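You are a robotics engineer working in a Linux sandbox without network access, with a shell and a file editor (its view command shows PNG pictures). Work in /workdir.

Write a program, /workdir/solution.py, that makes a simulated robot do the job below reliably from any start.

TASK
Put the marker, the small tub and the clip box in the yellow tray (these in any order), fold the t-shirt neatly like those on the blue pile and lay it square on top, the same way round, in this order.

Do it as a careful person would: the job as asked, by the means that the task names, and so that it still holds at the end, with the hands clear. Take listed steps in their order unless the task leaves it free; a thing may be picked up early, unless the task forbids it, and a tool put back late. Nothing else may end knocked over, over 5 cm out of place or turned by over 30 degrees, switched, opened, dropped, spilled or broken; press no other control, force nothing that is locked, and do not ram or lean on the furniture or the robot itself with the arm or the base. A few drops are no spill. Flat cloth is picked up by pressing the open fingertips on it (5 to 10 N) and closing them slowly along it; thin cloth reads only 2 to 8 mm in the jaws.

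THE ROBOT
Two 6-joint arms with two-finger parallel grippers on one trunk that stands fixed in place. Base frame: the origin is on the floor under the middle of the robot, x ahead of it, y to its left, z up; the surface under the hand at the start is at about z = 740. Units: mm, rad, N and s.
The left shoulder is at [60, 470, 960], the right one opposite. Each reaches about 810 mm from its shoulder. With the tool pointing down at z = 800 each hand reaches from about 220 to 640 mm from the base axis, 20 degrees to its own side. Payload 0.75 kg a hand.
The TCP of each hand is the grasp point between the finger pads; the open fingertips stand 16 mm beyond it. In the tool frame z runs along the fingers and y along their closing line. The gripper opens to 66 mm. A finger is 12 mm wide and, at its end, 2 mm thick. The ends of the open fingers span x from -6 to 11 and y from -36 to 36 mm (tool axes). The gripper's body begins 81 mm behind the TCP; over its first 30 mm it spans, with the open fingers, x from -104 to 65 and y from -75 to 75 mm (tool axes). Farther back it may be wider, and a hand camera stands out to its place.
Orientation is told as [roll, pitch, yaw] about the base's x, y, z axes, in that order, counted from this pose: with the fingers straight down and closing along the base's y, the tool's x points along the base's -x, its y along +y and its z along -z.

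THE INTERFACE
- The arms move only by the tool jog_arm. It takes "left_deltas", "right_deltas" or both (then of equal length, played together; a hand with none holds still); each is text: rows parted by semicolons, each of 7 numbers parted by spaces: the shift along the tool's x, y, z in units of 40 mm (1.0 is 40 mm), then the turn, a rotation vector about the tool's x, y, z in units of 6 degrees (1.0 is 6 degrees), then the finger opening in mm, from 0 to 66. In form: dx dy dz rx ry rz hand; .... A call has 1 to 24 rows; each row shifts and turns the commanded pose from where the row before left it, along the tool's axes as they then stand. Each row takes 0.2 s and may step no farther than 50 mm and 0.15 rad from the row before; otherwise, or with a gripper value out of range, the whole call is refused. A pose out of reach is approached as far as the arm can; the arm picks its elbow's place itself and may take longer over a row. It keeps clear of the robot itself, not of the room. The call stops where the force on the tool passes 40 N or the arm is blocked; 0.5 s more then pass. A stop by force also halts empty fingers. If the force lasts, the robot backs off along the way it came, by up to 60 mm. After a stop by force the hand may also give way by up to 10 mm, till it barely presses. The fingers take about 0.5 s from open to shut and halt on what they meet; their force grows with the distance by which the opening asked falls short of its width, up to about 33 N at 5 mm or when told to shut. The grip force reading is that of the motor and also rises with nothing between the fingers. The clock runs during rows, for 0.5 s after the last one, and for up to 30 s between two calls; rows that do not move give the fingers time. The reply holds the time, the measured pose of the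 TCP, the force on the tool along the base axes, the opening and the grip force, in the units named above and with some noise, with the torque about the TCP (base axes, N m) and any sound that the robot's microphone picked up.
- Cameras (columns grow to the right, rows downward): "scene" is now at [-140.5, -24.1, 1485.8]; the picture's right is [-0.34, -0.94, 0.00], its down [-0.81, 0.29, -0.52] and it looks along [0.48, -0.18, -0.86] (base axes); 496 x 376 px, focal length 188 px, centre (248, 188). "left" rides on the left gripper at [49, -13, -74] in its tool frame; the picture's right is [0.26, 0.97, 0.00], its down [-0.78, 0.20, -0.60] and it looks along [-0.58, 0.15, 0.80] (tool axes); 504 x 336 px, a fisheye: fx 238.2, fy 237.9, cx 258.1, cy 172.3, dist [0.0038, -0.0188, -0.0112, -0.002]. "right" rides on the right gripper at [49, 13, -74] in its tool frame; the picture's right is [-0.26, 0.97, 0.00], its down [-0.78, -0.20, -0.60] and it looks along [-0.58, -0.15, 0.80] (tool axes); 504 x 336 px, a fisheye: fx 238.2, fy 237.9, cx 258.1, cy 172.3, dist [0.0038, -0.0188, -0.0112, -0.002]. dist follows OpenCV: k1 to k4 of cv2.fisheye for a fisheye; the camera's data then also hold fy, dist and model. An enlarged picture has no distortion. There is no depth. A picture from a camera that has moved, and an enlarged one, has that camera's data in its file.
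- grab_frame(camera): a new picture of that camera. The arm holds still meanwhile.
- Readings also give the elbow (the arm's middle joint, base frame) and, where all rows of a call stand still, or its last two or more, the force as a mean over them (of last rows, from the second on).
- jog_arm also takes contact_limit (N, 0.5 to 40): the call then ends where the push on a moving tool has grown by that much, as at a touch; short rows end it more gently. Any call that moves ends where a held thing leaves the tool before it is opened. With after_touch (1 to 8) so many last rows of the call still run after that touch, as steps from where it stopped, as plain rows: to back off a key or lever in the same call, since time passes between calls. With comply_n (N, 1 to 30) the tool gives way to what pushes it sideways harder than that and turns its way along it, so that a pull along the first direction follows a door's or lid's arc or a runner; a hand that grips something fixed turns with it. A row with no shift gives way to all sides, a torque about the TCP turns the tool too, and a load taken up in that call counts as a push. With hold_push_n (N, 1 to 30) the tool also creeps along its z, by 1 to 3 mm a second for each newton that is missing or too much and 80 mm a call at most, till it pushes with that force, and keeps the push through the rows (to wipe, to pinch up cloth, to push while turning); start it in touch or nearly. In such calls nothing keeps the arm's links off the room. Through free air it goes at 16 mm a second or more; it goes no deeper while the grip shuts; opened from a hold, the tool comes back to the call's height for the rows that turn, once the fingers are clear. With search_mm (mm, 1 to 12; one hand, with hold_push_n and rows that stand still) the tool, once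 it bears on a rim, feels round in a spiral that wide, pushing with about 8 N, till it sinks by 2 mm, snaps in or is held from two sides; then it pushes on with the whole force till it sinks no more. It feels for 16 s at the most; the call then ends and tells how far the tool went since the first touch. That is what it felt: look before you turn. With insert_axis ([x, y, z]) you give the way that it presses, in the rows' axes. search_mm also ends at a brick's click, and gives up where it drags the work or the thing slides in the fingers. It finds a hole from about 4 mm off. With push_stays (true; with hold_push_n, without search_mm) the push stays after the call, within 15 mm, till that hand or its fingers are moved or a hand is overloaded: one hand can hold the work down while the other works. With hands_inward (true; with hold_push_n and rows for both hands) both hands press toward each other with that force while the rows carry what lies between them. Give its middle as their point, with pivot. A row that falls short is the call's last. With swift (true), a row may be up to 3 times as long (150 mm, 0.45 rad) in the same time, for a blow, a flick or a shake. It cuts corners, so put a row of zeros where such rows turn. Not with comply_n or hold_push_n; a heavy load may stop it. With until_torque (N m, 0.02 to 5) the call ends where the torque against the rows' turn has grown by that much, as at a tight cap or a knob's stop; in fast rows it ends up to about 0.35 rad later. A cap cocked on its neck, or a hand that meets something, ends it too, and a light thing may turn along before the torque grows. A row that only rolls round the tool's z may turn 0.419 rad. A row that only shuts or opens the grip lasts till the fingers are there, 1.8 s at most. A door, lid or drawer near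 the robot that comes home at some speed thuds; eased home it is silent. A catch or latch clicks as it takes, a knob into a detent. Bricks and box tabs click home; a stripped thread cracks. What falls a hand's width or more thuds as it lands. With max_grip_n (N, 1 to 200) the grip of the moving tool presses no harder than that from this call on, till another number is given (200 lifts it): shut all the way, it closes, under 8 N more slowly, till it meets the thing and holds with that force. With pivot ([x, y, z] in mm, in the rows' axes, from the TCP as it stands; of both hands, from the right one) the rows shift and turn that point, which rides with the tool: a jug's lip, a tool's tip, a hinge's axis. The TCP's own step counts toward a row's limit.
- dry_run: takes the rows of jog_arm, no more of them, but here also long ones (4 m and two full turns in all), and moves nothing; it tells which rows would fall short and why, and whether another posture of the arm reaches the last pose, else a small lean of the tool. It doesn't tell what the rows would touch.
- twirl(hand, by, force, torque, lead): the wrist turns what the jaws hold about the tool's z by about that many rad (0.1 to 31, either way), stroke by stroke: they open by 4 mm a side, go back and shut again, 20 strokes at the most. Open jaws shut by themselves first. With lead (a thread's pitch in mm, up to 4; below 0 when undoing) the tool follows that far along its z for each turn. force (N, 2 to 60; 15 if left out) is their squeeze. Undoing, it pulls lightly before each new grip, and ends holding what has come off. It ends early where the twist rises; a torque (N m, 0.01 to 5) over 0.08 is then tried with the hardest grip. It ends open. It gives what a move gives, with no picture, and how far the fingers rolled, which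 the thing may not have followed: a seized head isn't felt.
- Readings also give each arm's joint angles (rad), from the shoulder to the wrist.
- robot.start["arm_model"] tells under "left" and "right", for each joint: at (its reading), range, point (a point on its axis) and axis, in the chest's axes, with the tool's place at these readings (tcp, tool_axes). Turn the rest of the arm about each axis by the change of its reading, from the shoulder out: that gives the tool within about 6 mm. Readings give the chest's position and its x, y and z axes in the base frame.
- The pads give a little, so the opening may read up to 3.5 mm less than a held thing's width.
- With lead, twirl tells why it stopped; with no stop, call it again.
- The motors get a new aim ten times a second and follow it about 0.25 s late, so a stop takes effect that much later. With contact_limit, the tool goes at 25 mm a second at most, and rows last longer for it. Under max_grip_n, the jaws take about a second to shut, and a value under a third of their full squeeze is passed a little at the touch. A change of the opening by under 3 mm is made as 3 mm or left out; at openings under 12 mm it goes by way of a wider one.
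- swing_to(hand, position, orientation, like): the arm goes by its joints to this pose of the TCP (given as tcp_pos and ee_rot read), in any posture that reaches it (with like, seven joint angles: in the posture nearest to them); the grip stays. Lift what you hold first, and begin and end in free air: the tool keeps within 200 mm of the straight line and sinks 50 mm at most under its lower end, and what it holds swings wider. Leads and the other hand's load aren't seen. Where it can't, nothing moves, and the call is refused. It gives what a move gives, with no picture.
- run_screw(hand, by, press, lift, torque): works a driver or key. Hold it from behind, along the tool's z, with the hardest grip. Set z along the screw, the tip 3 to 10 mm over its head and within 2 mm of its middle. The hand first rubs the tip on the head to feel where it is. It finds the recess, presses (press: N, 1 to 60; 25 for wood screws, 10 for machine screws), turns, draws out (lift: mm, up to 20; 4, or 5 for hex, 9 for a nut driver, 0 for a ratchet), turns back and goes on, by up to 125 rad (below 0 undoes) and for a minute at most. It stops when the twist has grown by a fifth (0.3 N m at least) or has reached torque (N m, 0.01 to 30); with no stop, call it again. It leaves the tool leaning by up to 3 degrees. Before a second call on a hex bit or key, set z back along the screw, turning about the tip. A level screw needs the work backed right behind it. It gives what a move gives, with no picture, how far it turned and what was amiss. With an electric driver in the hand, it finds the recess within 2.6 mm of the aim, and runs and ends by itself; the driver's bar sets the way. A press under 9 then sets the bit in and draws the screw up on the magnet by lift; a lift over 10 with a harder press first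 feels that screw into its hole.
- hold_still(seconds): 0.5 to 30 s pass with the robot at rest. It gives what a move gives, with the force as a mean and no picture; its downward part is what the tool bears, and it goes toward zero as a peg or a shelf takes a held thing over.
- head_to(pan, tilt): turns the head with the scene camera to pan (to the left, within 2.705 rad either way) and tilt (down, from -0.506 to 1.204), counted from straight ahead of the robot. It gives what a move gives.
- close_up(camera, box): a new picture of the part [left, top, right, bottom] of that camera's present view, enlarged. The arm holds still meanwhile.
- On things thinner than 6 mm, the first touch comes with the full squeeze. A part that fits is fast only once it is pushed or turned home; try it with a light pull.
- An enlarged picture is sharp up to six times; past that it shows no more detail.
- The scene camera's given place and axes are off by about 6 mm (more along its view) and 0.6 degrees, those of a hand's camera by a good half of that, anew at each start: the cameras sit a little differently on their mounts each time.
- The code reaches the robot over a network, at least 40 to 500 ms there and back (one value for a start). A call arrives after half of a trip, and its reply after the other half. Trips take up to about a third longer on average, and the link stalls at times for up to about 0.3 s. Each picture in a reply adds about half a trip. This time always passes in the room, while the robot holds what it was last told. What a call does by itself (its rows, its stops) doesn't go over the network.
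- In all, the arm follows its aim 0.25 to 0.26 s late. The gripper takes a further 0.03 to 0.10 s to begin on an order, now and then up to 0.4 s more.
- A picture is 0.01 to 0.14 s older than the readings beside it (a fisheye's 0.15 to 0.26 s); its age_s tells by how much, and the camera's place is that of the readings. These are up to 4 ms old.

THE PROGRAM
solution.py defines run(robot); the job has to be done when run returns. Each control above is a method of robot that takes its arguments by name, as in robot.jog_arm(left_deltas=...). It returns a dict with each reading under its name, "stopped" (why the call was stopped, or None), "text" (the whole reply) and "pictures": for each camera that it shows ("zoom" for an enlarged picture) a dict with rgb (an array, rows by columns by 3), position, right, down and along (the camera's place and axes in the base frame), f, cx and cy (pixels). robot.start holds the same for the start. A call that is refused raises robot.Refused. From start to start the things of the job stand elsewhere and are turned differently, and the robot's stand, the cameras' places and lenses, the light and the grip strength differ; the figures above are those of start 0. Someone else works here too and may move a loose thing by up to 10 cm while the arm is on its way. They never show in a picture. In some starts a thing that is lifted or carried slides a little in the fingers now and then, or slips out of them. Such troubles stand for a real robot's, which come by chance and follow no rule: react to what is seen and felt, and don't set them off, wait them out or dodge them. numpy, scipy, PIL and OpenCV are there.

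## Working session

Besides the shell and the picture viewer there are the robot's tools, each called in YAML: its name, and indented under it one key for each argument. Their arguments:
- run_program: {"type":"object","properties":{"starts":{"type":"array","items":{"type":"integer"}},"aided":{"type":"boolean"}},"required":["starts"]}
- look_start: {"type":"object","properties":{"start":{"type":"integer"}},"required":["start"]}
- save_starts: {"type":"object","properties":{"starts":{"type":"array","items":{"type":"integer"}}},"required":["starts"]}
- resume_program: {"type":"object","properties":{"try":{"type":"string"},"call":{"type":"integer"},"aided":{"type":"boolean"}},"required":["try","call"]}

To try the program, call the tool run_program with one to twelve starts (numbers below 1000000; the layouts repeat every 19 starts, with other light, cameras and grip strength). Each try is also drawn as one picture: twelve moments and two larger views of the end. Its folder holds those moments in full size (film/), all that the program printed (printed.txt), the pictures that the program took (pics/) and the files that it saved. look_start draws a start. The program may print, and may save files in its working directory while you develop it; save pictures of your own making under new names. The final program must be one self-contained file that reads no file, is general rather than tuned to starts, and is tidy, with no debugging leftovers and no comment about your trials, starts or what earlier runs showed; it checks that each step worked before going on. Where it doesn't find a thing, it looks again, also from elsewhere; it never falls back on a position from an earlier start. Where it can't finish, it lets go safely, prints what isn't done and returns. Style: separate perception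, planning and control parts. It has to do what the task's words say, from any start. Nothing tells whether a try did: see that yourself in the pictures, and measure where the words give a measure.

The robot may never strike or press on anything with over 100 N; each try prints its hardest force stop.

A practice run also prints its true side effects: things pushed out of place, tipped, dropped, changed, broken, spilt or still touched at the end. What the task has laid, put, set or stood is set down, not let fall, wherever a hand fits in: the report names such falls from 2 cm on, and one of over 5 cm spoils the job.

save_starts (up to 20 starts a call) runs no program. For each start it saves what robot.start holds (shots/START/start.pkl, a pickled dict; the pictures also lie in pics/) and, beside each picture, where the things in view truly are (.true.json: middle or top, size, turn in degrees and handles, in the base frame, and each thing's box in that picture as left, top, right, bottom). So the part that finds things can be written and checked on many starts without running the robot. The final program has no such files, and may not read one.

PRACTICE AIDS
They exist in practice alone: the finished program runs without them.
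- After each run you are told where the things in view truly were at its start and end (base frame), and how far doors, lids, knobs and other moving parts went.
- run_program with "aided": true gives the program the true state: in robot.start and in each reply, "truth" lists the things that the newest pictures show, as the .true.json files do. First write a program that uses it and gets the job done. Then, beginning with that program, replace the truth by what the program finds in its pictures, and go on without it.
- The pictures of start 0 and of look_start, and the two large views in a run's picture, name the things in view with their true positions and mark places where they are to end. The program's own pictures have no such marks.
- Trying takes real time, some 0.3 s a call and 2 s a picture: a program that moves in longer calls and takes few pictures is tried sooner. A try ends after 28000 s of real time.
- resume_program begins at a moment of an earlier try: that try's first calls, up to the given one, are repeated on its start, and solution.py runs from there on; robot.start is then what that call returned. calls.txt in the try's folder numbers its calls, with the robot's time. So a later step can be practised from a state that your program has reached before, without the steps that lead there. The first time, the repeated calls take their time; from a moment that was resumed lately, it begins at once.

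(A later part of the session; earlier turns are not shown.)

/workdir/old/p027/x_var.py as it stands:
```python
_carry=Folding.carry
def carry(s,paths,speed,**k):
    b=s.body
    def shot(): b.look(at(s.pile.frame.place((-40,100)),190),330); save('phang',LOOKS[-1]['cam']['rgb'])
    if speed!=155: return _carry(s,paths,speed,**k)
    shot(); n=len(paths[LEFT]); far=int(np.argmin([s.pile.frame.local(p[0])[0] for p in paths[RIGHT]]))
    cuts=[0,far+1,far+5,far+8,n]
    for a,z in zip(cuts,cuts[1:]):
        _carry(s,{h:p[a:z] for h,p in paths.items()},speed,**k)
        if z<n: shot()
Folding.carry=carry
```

View /workdir/tmp/b.png

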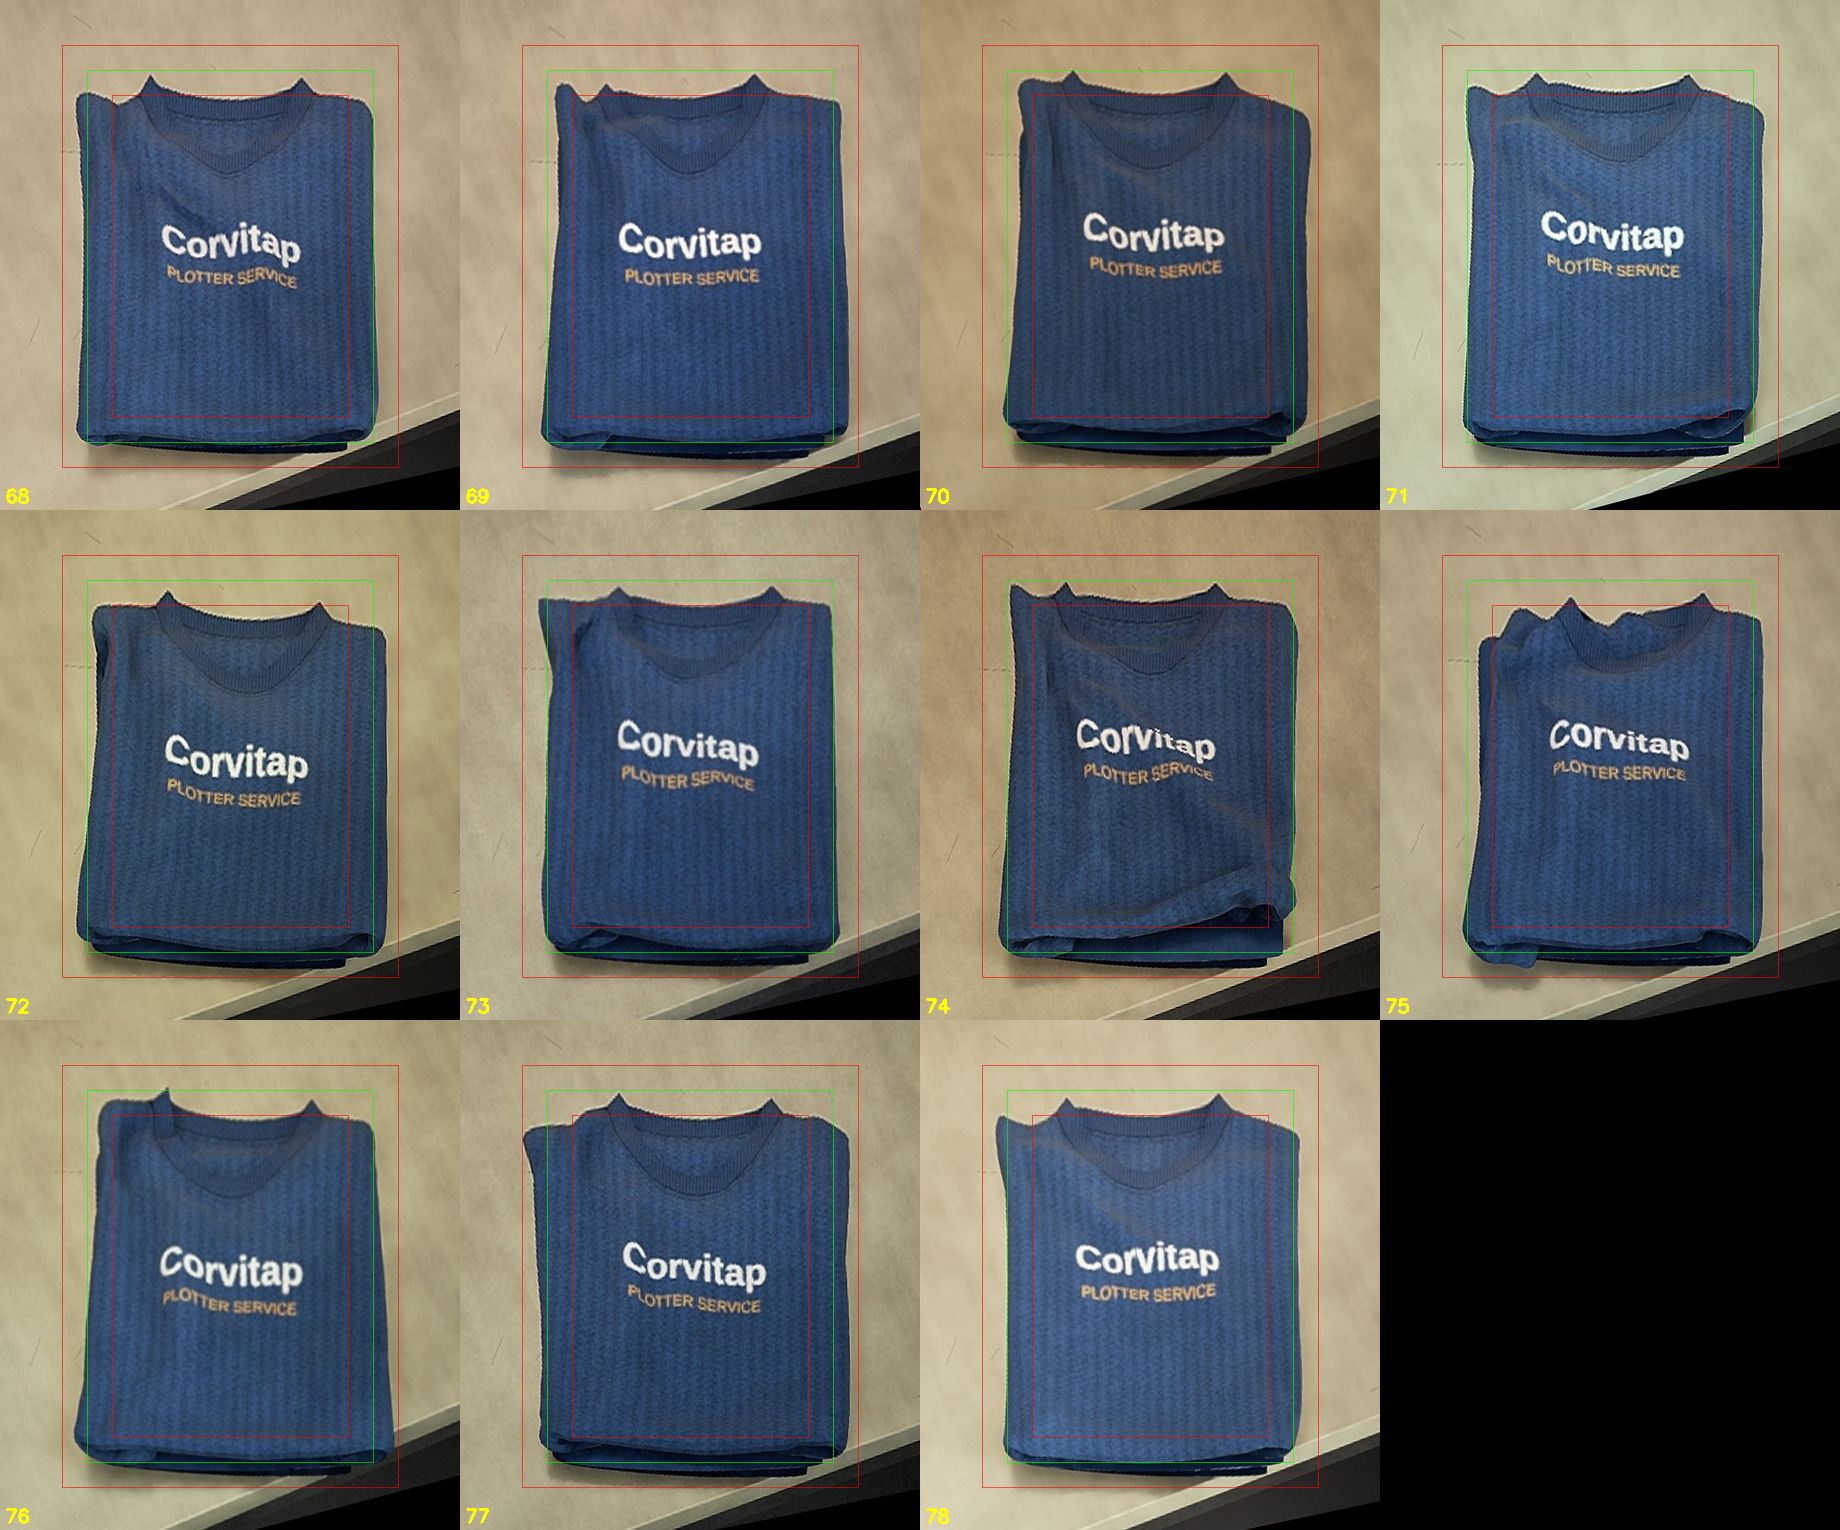

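View /workdir/runs/031_start67/film.png

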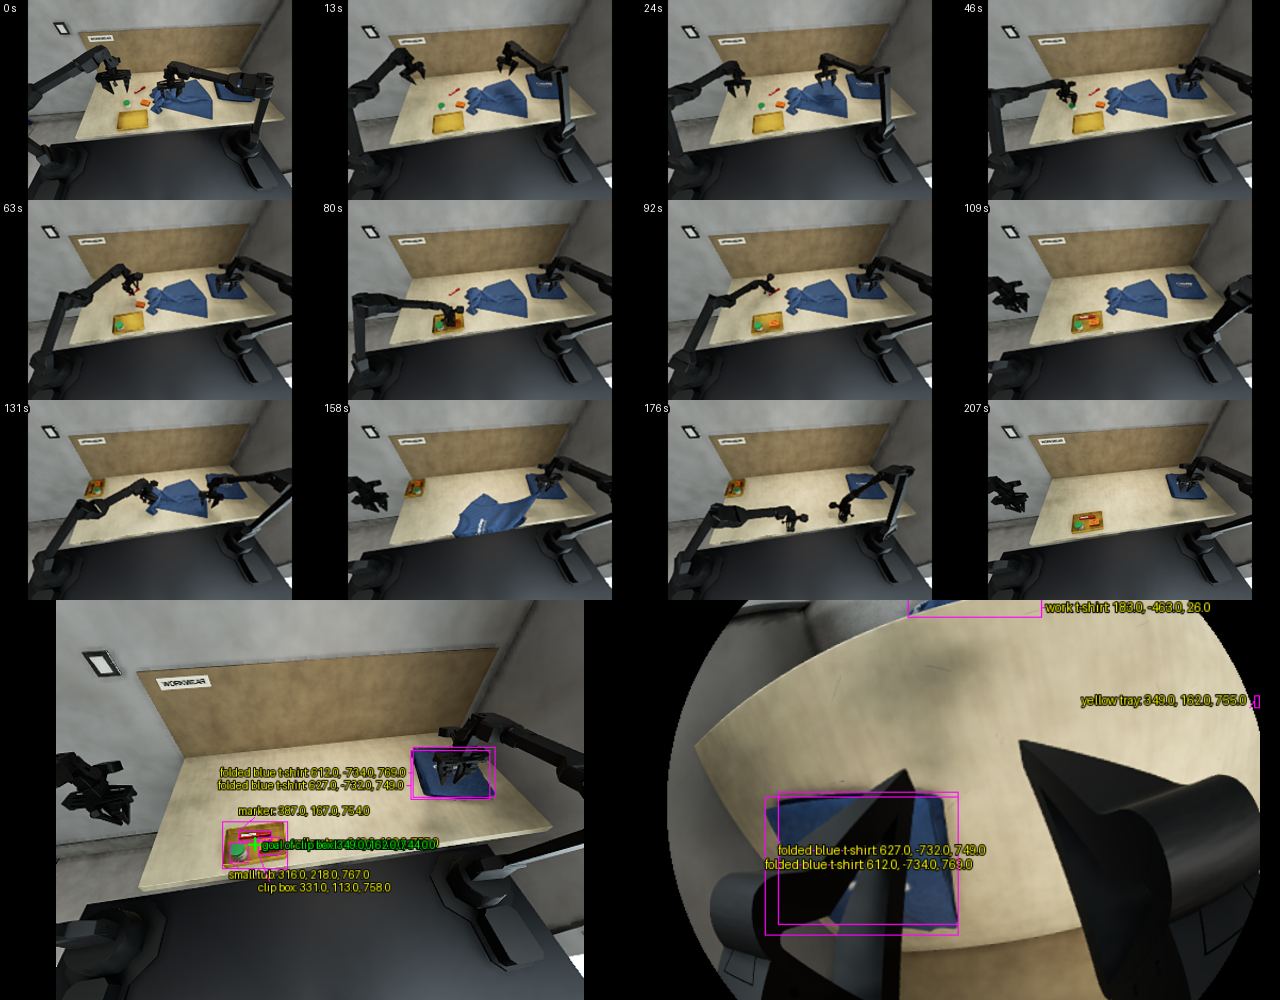

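```bash
cd /workdir && ls runs/031_start67/ runs/031_start67/film; cat p/x_dbg.py; cat p/x_var.py; cat runs/031_start67/log.txt | tail -90
```

```text
runs/031_start67/:
calls.txt
film
film.png
log.txt
m01_cal.pkl
m02_pile.pkl
m03_wall.pkl
m04_see.pkl
m05_top.png
m06_see.pkl
m07_top.png
m08_see.pkl
m09_top.png
m10_pile.pkl
m11_wall.pkl
pics
printed.txt
solution.py

runs/031_start67/film:
00_0s.png
01_13s.png
02_24s.png
03_46s.png
04_63s.png
05_80s.png
06_92s.png
07_109s.png
08_131s.png
09_158s.png
10_176s.png
11_207s.png

import time, pickle, os
IDS={0: [354.1, 222.8, 1072.1, 329.2, -130.4, 1048.8], 1: [305.0, 737.0, 983.3, 329.9, -128.7, 998.6], 2: [450.2, 300.6, 998.9, 283.9, -59.3, 1045.0], 3: [367.2, 200.7, 1031.5, 277.9, -83.5, 1074.4], 4: [417.5, 282.0, 1011.6, 330.4, -127.6, 1036.7], 5: [369.7, 194.3, 1008.8, 335.3, -113.4, 996.2], 6: [356.6, 218.8, 1002.2, 281.6, -70.2, 1080.9], 7: [385.3, 249.2, 1050.6, 282.7, -64.9, 1040.4], 8: [260.1, 128.5, 1080.5, 341.7, -92.0, 995.2], 9: [378.4, 177.3, 1003.9, 341.7, -93.5, 1040.7], 10: [356.9, 217.4, 1002.0, 279.7, -76.4, 1082.1], 11: [301.1, 187.9, 1089.4, 337.8, -105.3, 1031.4], 12: [359.2, 214.0, 1019.8, 341.0, -95.0, 1002.4], 13: [307.2, 177.3, 1090.3, 282.4, -65.7, 1086.2], 14: [358.5, 216.1, 993.2, 344.2, -82.5, 996.6], 15: [362.2, 208.7, 1004.9, 335.0, -114.7, 1001.7], 16: [406.9, 212.5, 993.4, 343.2, -87.0, 1009.6], 17: [354.7, 221.9, 1019.4, 278.6, -80.2, 1084.8], 18: [300.9, 744.0, 1068.7, 333.3, -119.1, 985.3]}
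import builtins
_LOG=open('log.txt','w'); _T0=time.time(); _N=[0]
np.set_printoptions(precision=1,suppress=True,linewidth=200)
def log(*a): builtins.print(*a,file=_LOG,flush=True)
def start_id(robot):
    v=np.array(robot.start['left_tcp_pos']+robot.start['right_tcp_pos'])
    return min(IDS,key=lambda i:np.linalg.norm(v-IDS[i]))
_send=Body.send
def _logged(s,rows,**o):
    ok=_send(s,rows,**o); r=s.state
    ex=[l for l in r['text'].split('\n') if 'reach' in l or 'sound' in l or 'heard' in l]
    log(f"  #{s.robot.n} t={r['t']:.1f} r={time.time()-_T0:.0f} n={len(next(iter(rows.values())))}",{k:v for k,v in o.items()},*[f"{h[0].upper()}{s.tip(h).round()} e{(s.tip(h)-s.arms[h].tip).round()} a{spin_of(s.pose(h)[1]@s.arms[h].axes.T).round()} F{np.round(r[h+'_force'])} w{s.width(h)}" for h in rows],r['stopped'] or '',*ex)
    return ok
Body.send=_logged
class Spy:
    def __init__(s,r): s.r=r; s.truth=r.start.get('truth'); s.n=0
    def __getattr__(s,k):
        f=getattr(s.r,k)
        if k in('start','Refused'): return f
        def g(**kw):
            s.n+=1; o=f(**kw)
            if k in('grab_frame','close_up'): s.truth=o.get('truth')
            return o
        return g
_init=Body.__init__
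Body.__init__=lambda s,r:_init(s,Spy(r))
def truth(b,name,key='centre'):
    for t in b.robot.truth or []:
        if t['name']==name and key in t: return t
def save(name,obj):
    _N[0]+=1; fn=f'm{_N[0]:02d}_{name}'
    if isinstance(obj,np.ndarray): cv2.imwrite(fn+'.png',obj[:,:,::-1])
    else: pickle.dump(obj,open(fn+'.pkl','wb'))
def note(b,name):
    log('##',name,'call',b.robot.n,'t',b.state['t'],'real',round(time.time()-_T0))
def show(x):
    if isinstance(x,Frame): return f'F({x.origin[0]:.0f},{x.origin[1]:.0f};{x.angle:.1f})'
    if isinstance(x,(tuple,list)): return '('+', '.join(map(show,x))+')'
    if isinstance(x,dict): return '{'+', '.join(f'{k}:{show(v)}' for k,v in x.items())+'}'
    if isinstance(x,(Kind,)): return x.name
    if isinstance(x,Item): return x.kind.name
    if isinstance(x,float): return f'{x:.1f}'
    if isinstance(x,np.poly1d): return f'{x(0):.1f} {x(-150):.0f} {x(150):.0f}'
    if isinstance(x,Hold): return f'H({x.xy[0]:.0f},{x.xy[1]:.0f};{x.yaw:.0f};{x.tilt.round()})'
    return str(x)[:90]
def trace(cls,name,after=None,args=True):
    f=getattr(cls,name)
    def g(s,*a,**k):
        b=getattr(s,'body',s); note(b,f'{cls.__name__}.{name} '+(show(a) if args else ''))
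        try: o=f(s,*a,**k)
        except Exception as e:
            log('!!',cls.__name__,name,repr(e)); raise
        log('=>',name,show(o))
        if after: after(s,b,o,*a)
        return o
    setattr(cls,name,g)
_look=Body.look; LOOKS=[]
def _keep(s,c,r):
    cam=_look(s,c,r); LOOKS.append(dict(cam=cam.__dict__,truth=s.robot.truth)); return cam
Body.look=_keep
def piles(b):
    P=sorted([t for t in b.robot.truth or [] if t['name'].startswith('folded')],key=lambda t:-t['centre'][2])
    log('PILE',[(t['centre'],t['yaw']+90) for t in P])
def _seen(s,b,o,*a):
    save('see',LOOKS[-2:]); 
    if DRAW: save('top',WIDE.view([as_cam(l) for l in LOOKS[-2:]],TABLE+a[0]))
def as_cam(l):
    c=object.__new__(Camera); c.__dict__.update(l['cam']); return c
WIDE=Map((170,940),(-640,560),1.5); DRAW=True
def _piled(s,b,o,*a): piles(b); save('pile',LOOKS[-1])
trace(Body,'calibrate',lambda s,b,o:save('cal',(b.calibration.scene,b.calibration.arm,b.calibration.mount)))
for n in 'find hover fill slide'.split(): trace(Tidying,n)
trace(Tidying,'put_in',args=False)
trace(Pile,'find',_piled); trace(Body,'drag')
for n in 'push put_back'.split(): trace(Pile,n)
trace(Folding,'see',_seen)
for n in 'pinch shake_out smooth fold_across see_folded put_down lay_on_pile'.split(): trace(Folding,n)
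_covered=Pile.covered_by
def _cov(s,shirt,h):
    save('final',LOOKS[-1]); log('LAID',show(shirt),'print in pile frame',s.frame.local(shirt.origin)+vec(0,186),round(shirt.angle-s.frame.angle,1)); _covered(s,shirt,h)
Pile.covered_by=_cov
_hs=hanging_skew
def hanging_skew(c,l,r):
    o=_hs(c,l,r); save('mid',dict(LOOKS[-1],tips={LEFT:l,RIGHT:r})); log('SKEW',round(o,1),'dz',round(l[2]-r[2],1)); return o
_wo=wall_offset
def wall_offset(c,w):
    o=_wo(c,w); save('wall',dict(cam=c.__dict__,truth=None,wall=(w.origin,w.angle))); log('WALL',o); return o
_run=run
def run(robot):
    if 'variant' in globals(): variant(start_id(robot))
    _run(robot); log('END',round(time.time()-_T0))
_carry=Folding.carry
def carry(s,paths,speed,**k):
    _carry(s,paths,speed,**k)
    if speed==155: s.body.look(at(s.pile.frame.place((-40,100)),150),300); save('phang',LOOKS[-1]['cam']['rgb'])
Folding.carry=carry
  #135 t=131.3 r=162 n=6 {'swift': True} L[414. -10. 850.] e[-1. -1. -0.] a[1. 1. 0.] F[-5.  7. -1.] w47.5 R[ 316. -405.  852.] e[-2. -2.  2.] a[-0.  0.  0.] F[ 0. -0.  2.] w56.0 
  #136 t=132.3 r=164 n=2 {} L[413.  -9. 776.] e[-2. -1.  1.] a[ 0.  1. -0.] F[ 1. -1.  1.] w47.5 R[ 318. -403.  778.] e[ 0. -1.  3.] a[-0.  0. -0.] F[2. 0. 2.] w56.0 
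  #137 t=133.1 r=167 n=1 {} R[ 318. -403.  774.] e[ 0. -1. -1.] a[-0.  0. -0.] F[ 1. -0.  2.] w56.0 
  #138 t=134.1 r=173 n=2 {} L[413.  -9. 744.] e[-2. -0.  2.] a[ 0.  0. -0.] F[-0. -2.  2.] w47.5 R[ 318. -403.  743.] e[ 1. -1.  1.] a[-0. -0.  0.] F[-0. -1. 10.] w56.2 
  #139 t=135.2 r=186 n=3 {'hold_push_n': 10, 'insert_axis': [-0.03489949668490063, -2.4002412583325683e-18, 0.9993908265150884]} L[415. -11. 743.] e[-0. -2.  1.] a[-0.  0. -0.] F[-5.  8. 11.] w47.5 R[ 318. -403.  743.] e[ 1. -1.  1.] a[-0. -0.  0.] F[ 0. -2. 13.] w56.2 
  #140 t=137.8 r=225 n=2 {'max_grip_n': 200, 'hold_push_n': 10, 'insert_axis': [-0.03489949668490063, -2.4002412583325683e-18, 0.9993908265150884]} L[419. -11. 743.] e[ 4. -0. -0.] a[-0. -0.  0.] F[-0.  1. 13.] w4.4 R[ 319. -403.  743.] e[ 0. -0.  0.] a[ 0. -0.  0.] F[ 0. -1. 12.] w2.9 
  #141 t=139.7 r=254 n=4 {} L[410.   1. 763.] e[ -8.  11. -35.] a[3. 2. 0.] F[ 1. -1. -2.] w4.0 R[ 310. -405.  788.] e[ -9.  -2. -10.] a[-0.  2.  0.] F[-0.  0. -4.] w2.7 
=> pinch {left:H(415,-9;-41;[ 4. -4.]), right:H(318,-402;-22;[-9.  4.])}
  #144 t=144.1 r=316 n=11 {'swift': True} L[ 495.  165. 1400.] e[ 15. -13. -20.] a[ 2.  2. -1.] F[ 5. -5.  8.] w4.0 R[ 496. -333. 1404.] e[ 16.   5. -16.] a[-1.  4.  0.] F[ 1.  0. -2.] w2.6 
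  #145 t=149.6 r=389 n=23 {} L[297. 324. 840.] e[-3. -4.  0.] a[-0.  1. -0.] F[-2. -2.  1.] w4.0 R[ 295. -186.  839.] e[-5.  2. -1.] a[-0.  0.  1.] F[-1.  2.  2.] w2.6 
  #146 t=153.2 r=441 n=15 {} L[723. 322. 775.] e[-4. -4.  0.] a[ 0.  1. -1.] F[ 1. -3.  1.] w4.0 R[ 679. -182.  760.] e[-7.  5. -0.] a[-0.  1.  1.] F[2. 2. 1.] w2.6 
  #147 t=154.3 r=455 n=2 {} L[724. 327. 773.] e[-3.  1. -2.] a[ 0.  1. -0.] F[-2.  0.  2.] w40.0 R[ 681. -186.  757.] e[-5.  1. -3.] a[0. 1. 0.] F[2. 1. 2.] w39.6 
  #148 t=156.3 r=478 n=6 {} L[686. 333. 882.] e[ -4.   3. -32.] a[ 1.  4. -0.] F[ 3. -1. -2.] w40.0 R[ 643. -199.  870.] e[ -5.  -2. -28.] a[-1.  3.  0.] F[ 3.  2. -2.] w39.6 
=> shake_out None
## Folding.smooth () call 148 t 156.3 real 478
## Folding.see (4, 100) call 148 t 156.3 real 478
  #149 t=158.3 r=504 n=5 {'swift': True} L[345. 479. 969.] e[  5.  -1. -11.] a[-0.  1.  0.] F[ 4. -1. -1.] w40.0 R[ 338. -483.  974.] e[-2. -3. -6.] a[ 0.  1. -0.] F[ 4. -1.  0.] w39.6 
=> see (<<run_path>.Cloth object at 0x7f5b77083250>, None)
!! Folding smooth Mishap('the t-shirt does not lie open and smooth')
## Folding.put_down () call 151 t 158.3 real 510
=> put_down None
## Folding.shake_out () call 151 t 158.3 real 510
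## Folding.see (4) call 151 t 158.3 real 510
=> see (<<run_path>.Cloth object at 0x7f5b77082e90>, None)
## Folding.pinch ({left:H(276,-4;-101;[-0. -0.]), right:H(276,-406;48;[ -9. -10.])}, {left:1.5, right:1.5}) call 153 t 158.3 real 524
  #154 t=161.4 r=581 n=6 {'swift': True} L[280.   3. 847.] e[ 3.  6. -3.] a[1. 0. 1.] F[-3.  4.  0.] w48.0 R[ 276. -407.  851.] e[-0. -1.  1.] a[-0. -0. -1.] F[1. 0. 1.] w55.6 
  #155 t=162.4 r=588 n=2 {} L[279.  -2. 775.] e[3. 2. 0.] a[ 0.  0. -0.] F[ 0. -0.  1.] w48.0 R[ 277. -405.  775.] e[1. 2. 0.] a[ 0.  0. -0.] F[2. 1. 2.] w55.6 
  #156 t=163.3 r=596 n=1 {} L[275.  -3. 772.] e[-1.  0. -3.] a[ 0.  0. -0.] F[ 1. -2.  1.] w48.0 
  #157 t=164.1 r=601 n=1 {} L[274.  -3. 771.] e[-2.  1. -4.] a[ 0.  0. -0.] F[-0. -1.  0.] w48.0 
  #158 t=165.1 r=609 n=2 {} L[275.  -5. 748.] e[-1. -1.  6.] a[-0. -0.  0.] F[ 1. -1.  2.] w48.0 R[ 276. -405.  742.] e[-0.  2.  0.] a[ 0.  0. -0.] F[0. 1. 3.] w55.6 
  #159 t=166.3 r=619 n=3 {'hold_push_n': 10, 'insert_axis': [-0.11537058011631875, -4.798606838885541e-18, 0.9933225197471874]} L[275.  -4. 740.] e[-1. -1. -2.] a[0. 0. 0.] F[-4.  9. 14.] w47.7 R[ 276. -405.  742.] e[ 0.  1. -0.] a[0. 0. 0.] F[ 0. -0. 14.] w55.6 
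  #160 t=167.2 r=627 n=2 {'max_grip_n': 200, 'hold_push_n': 10, 'insert_axis': [-0.11537058011631875, -4.798606838885541e-18, 0.9933225197471874]} L[273.  -6. 740.] e[0. 0. 0.] a[0. 0. 0.] F[-0. -1.  8.] w0.0 R[ 274. -403.  741.] e[0. 0. 0.] a[0. 0. 0.] F[-3.  3. 10.] w36.7 stopped in row 1 (right hand): the force on the tool passed its limit at 40 N (the readings are from after the stop); the commanded pose is now the measured one
  #161 t=168.5 r=639 n=2 {} L[274.  -6. 740.] e[1. 0. 0.] a[-0. -0. -0.] F[0. 0. 0.] w64.0 
  #162 t=169.7 r=649 n=3 {} L[271.   1. 762.] e[ -2.   6. -13.] a[ 2.  1. -0.] F[ 1.  0. -2.] w64.0 
  #164 t=171.3 r=661 n=1 {} L[271.   3. 762.] e[ -5.   6. -13.] a[2. 1. 0.] F[ 2. -5. -1.] w64.0 
  #165 t=172.1 r=668 n=1 {} L[275.   2. 764.] e[ -1.   6. -11.] a[1. 1. 0.] F[ 1. -4. -2.] w64.0 
  #166 t=172.9 r=674 n=1 {} L[277.  -3. 774.] e[ 1.  1. -1.] a[ 0.  0. -0.] F[ 0. -0. -3.] w64.0 
  #167 t=173.9 r=681 n=2 {} L[282. -13. 767.] e[ 6. -9. 25.] a[-3. -1. -0.] F[ 1. -2.  1.] w64.0 
  #168 t=175.1 r=691 n=3 {'hold_push_n': 12, 'insert_axis': [0.0, 0.0, 0.9999999989999999]} L[282. -13. 751.] e[ 5. -9.  9.] a[-2. -1. -0.] F[ 0. -0.  1.] w64.0 
  #169 t=176.2 r=700 n=3 {'hold_push_n': 12, 'insert_axis': [0.0, 0.0, 0.9999999989999999]} L[282. -13. 741.] e[  0.   0. -10.] a[-2. -1. -0.] F[-1.  5. 14.] w64.2 
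  #170 t=177.1 r=707 n=2 {'max_grip_n': 200, 'hold_push_n': 12, 'insert_axis': [0.0, 0.0, 0.9999999989999999]} L[280. -13. 741.] e[0. 0. 0.] a[0. 0. 0.] F[1. 0. 1.] w47.2 stopped in row 1 (left hand): the force on the tool passed its limit at 40 N (the readings are from after the stop); the commanded pose is now the measured one
  #171 t=178.5 r=717 n=4 {} L[276.  -7. 784.] e[ -4.   6. -12.] a[ 2.  1. -0.] F[-1.  0. -3.] w0.0 R[ 270. -406.  790.] e[-4. -3. -6.] a[-0.  1. -0.] F[-1. -1. -4.] w0.0 
!! Folding pinch Mishap('the t-shirt is not in both hands')
!! Folding shake_out Mishap('the t-shirt is not in both hands')
## Folding.put_down () call 173 t 180.1 real 729
  #174 t=181.3 r=738 n=2 {} L[276.  -7. 785.] e[ -4.   6. -11.] a[ 2.  1. -0.] F[-1.  2. -0.] w40.0 
  #175 t=182.7 r=748 n=4 {} L[279.  -9. 921.] e[ -1.   3. -30.] a[ 3.  1. -0.] F[ 0.  0. -2.] w40.0 
  #176 t=183.9 r=756 n=2 {} R[ 270. -405.  791.] e[-5. -2. -5.] a[-0.  1. -0.] F[-0. -1. -1.] w40.0 
  #177 t=185.2 r=766 n=4 {} R[ 270. -405.  933.] e[ -4.  -2. -12.] a[-1.  1. -0.] F[ 1. -0. -2.] w40.0 
=> put_down None
## Folding.shake_out () call 177 t 185.2 real 766
## Folding.see (4) call 177 t 185.2 real 766
  #178 t=186.9 r=779 n=5 {'swift': True} L[343. 464. 971.] e[  3. -16.  -9.] a[-0.  1. -1.] F[ 5.  1. -0.] w40.0 R[ 336. -479.  977.] e[-4.  1. -3.] a[-0.  1.  1.] F[-4.  1. -1.] w40.0 
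!! Folding see Failure('the t-shirt is not to be seen')
!! Folding shake_out Failure('the t-shirt is not to be seen')
## Folding.put_down () call 180 t 186.9 real 783
=> put_down None
## Pile.put_back () call 180 t 186.9 real 783
## Pile.find ([ 608.7 -731.4]) call 180 t 186.9 real 783
  #181 t=188.7 r=797 n=4 {'swift': True} R[ 126. -726. 1068.] e[-4. -6. -2.] a[0. 0. 0.] F[-1.  2. -2.] w40.0 
=> find F(609,-731;-9.8)
PILE []
=> put_back None
## Tidying.slide (F(351,165;1.2)) call 183 t 188.7 real 801
## Tidying.find (tray) call 183 t 188.7 real 801
=> find F(775,475;89.8)
## Tidying.find (tray, [774.6 475.1], 250) call 184 t 188.7 real 804
=> find F(774,475;89.7)
  #186 t=191.6 r=825 n=5 {'swift': True} L[673. 479. 869.] e[ 6. -2. -1.] a[-0.  1. -1.] F[1. 1. 1.] w36.0 
  #187 t=192.6 r=835 n=2 {} L[669. 479. 793.] e[ 2. -3. -2.] a[-0.  1. -0.] F[0. 1. 1.] w36.0 
  #188 t=193.6 r=844 n=2 {} L[668. 479. 792.] e[ 2. -2. -3.] a[-0.  1. -0.] F[-4. -0.  1.] w36.0 
WALL 1.0
  #190 t=194.5 r=853 n=1 {} L[665. 480. 779.] e[ -2.  -2. -11.] a[-0.  2. -0.] F[ 6.  0. -0.] w36.0 
  #191 t=195.3 r=859 n=1 {} L[662. 481. 772.] e[ -5.  -0. -18.] a[-0.  2. -0.] F[12. -0. -2.] w36.0 
  #192 t=196.2 r=866 n=1 {} L[667. 482. 788.] e[-0.  0. -2.] a[0. 0. 0.] F[ 1. -0. -3.] w36.0 
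  #193 t=197.2 r=874 n=2 {} L[665. 483. 756.] e[-2.  2.  4.] a[ 0. -0.  0.] F[10. -1. -2.] w36.0 
  #194 t=198.2 r=883 n=1 {'max_grip_n': 200} L[664. 484. 755.] e[-3.  2.  3.] a[ 0. -0.  0.] F[10. -2.  1.] w3.4 
  #195 t=202.0 r=912 n=16 {} L[355. 278. 769.] e[ 1.  5. 15.] a[ 2. -1.  1.] F[ 4. -4. -6.] w2.5 
  #196 t=202.8 r=917 n=1 {} L[357. 270. 767.] e[ 3. -2. 13.] a[-1. -2. -1.] F[ 1.  1. -0.] w2.5 
  #197 t=204.0 r=924 n=2 {} L[357. 270. 767.] e[ 3. -3. 13.] a[-1. -2. -0.] F[-1.  0.  2.] w16.5 
  #198 t=205.4 r=934 n=4 {} L[357. 272. 878.] e[ 3. -1. -2.] a[-0. -1. -0.] F[-1. -1. -3.] w16.5 
  #199 t=206.8 r=944 n=4 {'swift': True} L[340. 476. 969.] e[ -0.  -4. -11.] a[-0.  2. -0.] F[ 0.  1. -3.] w16.5 R[ 330. -489.  979.] e[-10.  -9.  -1.] a[ 0.  1. -1.] F[-2.  1. -2.] w40.0 
## Tidying.find (tray) call 199 t 206.8 real 944
=> find F(349,164;0.8)
## Tidying.find (tray, [349.3 163.8], 250) call 200 t 206.8 real 946
=> find F(350,164;0.5)
=> slide None
## Tidying.fill () call 201 t 206.8 real 950
=> fill None
END 954
```

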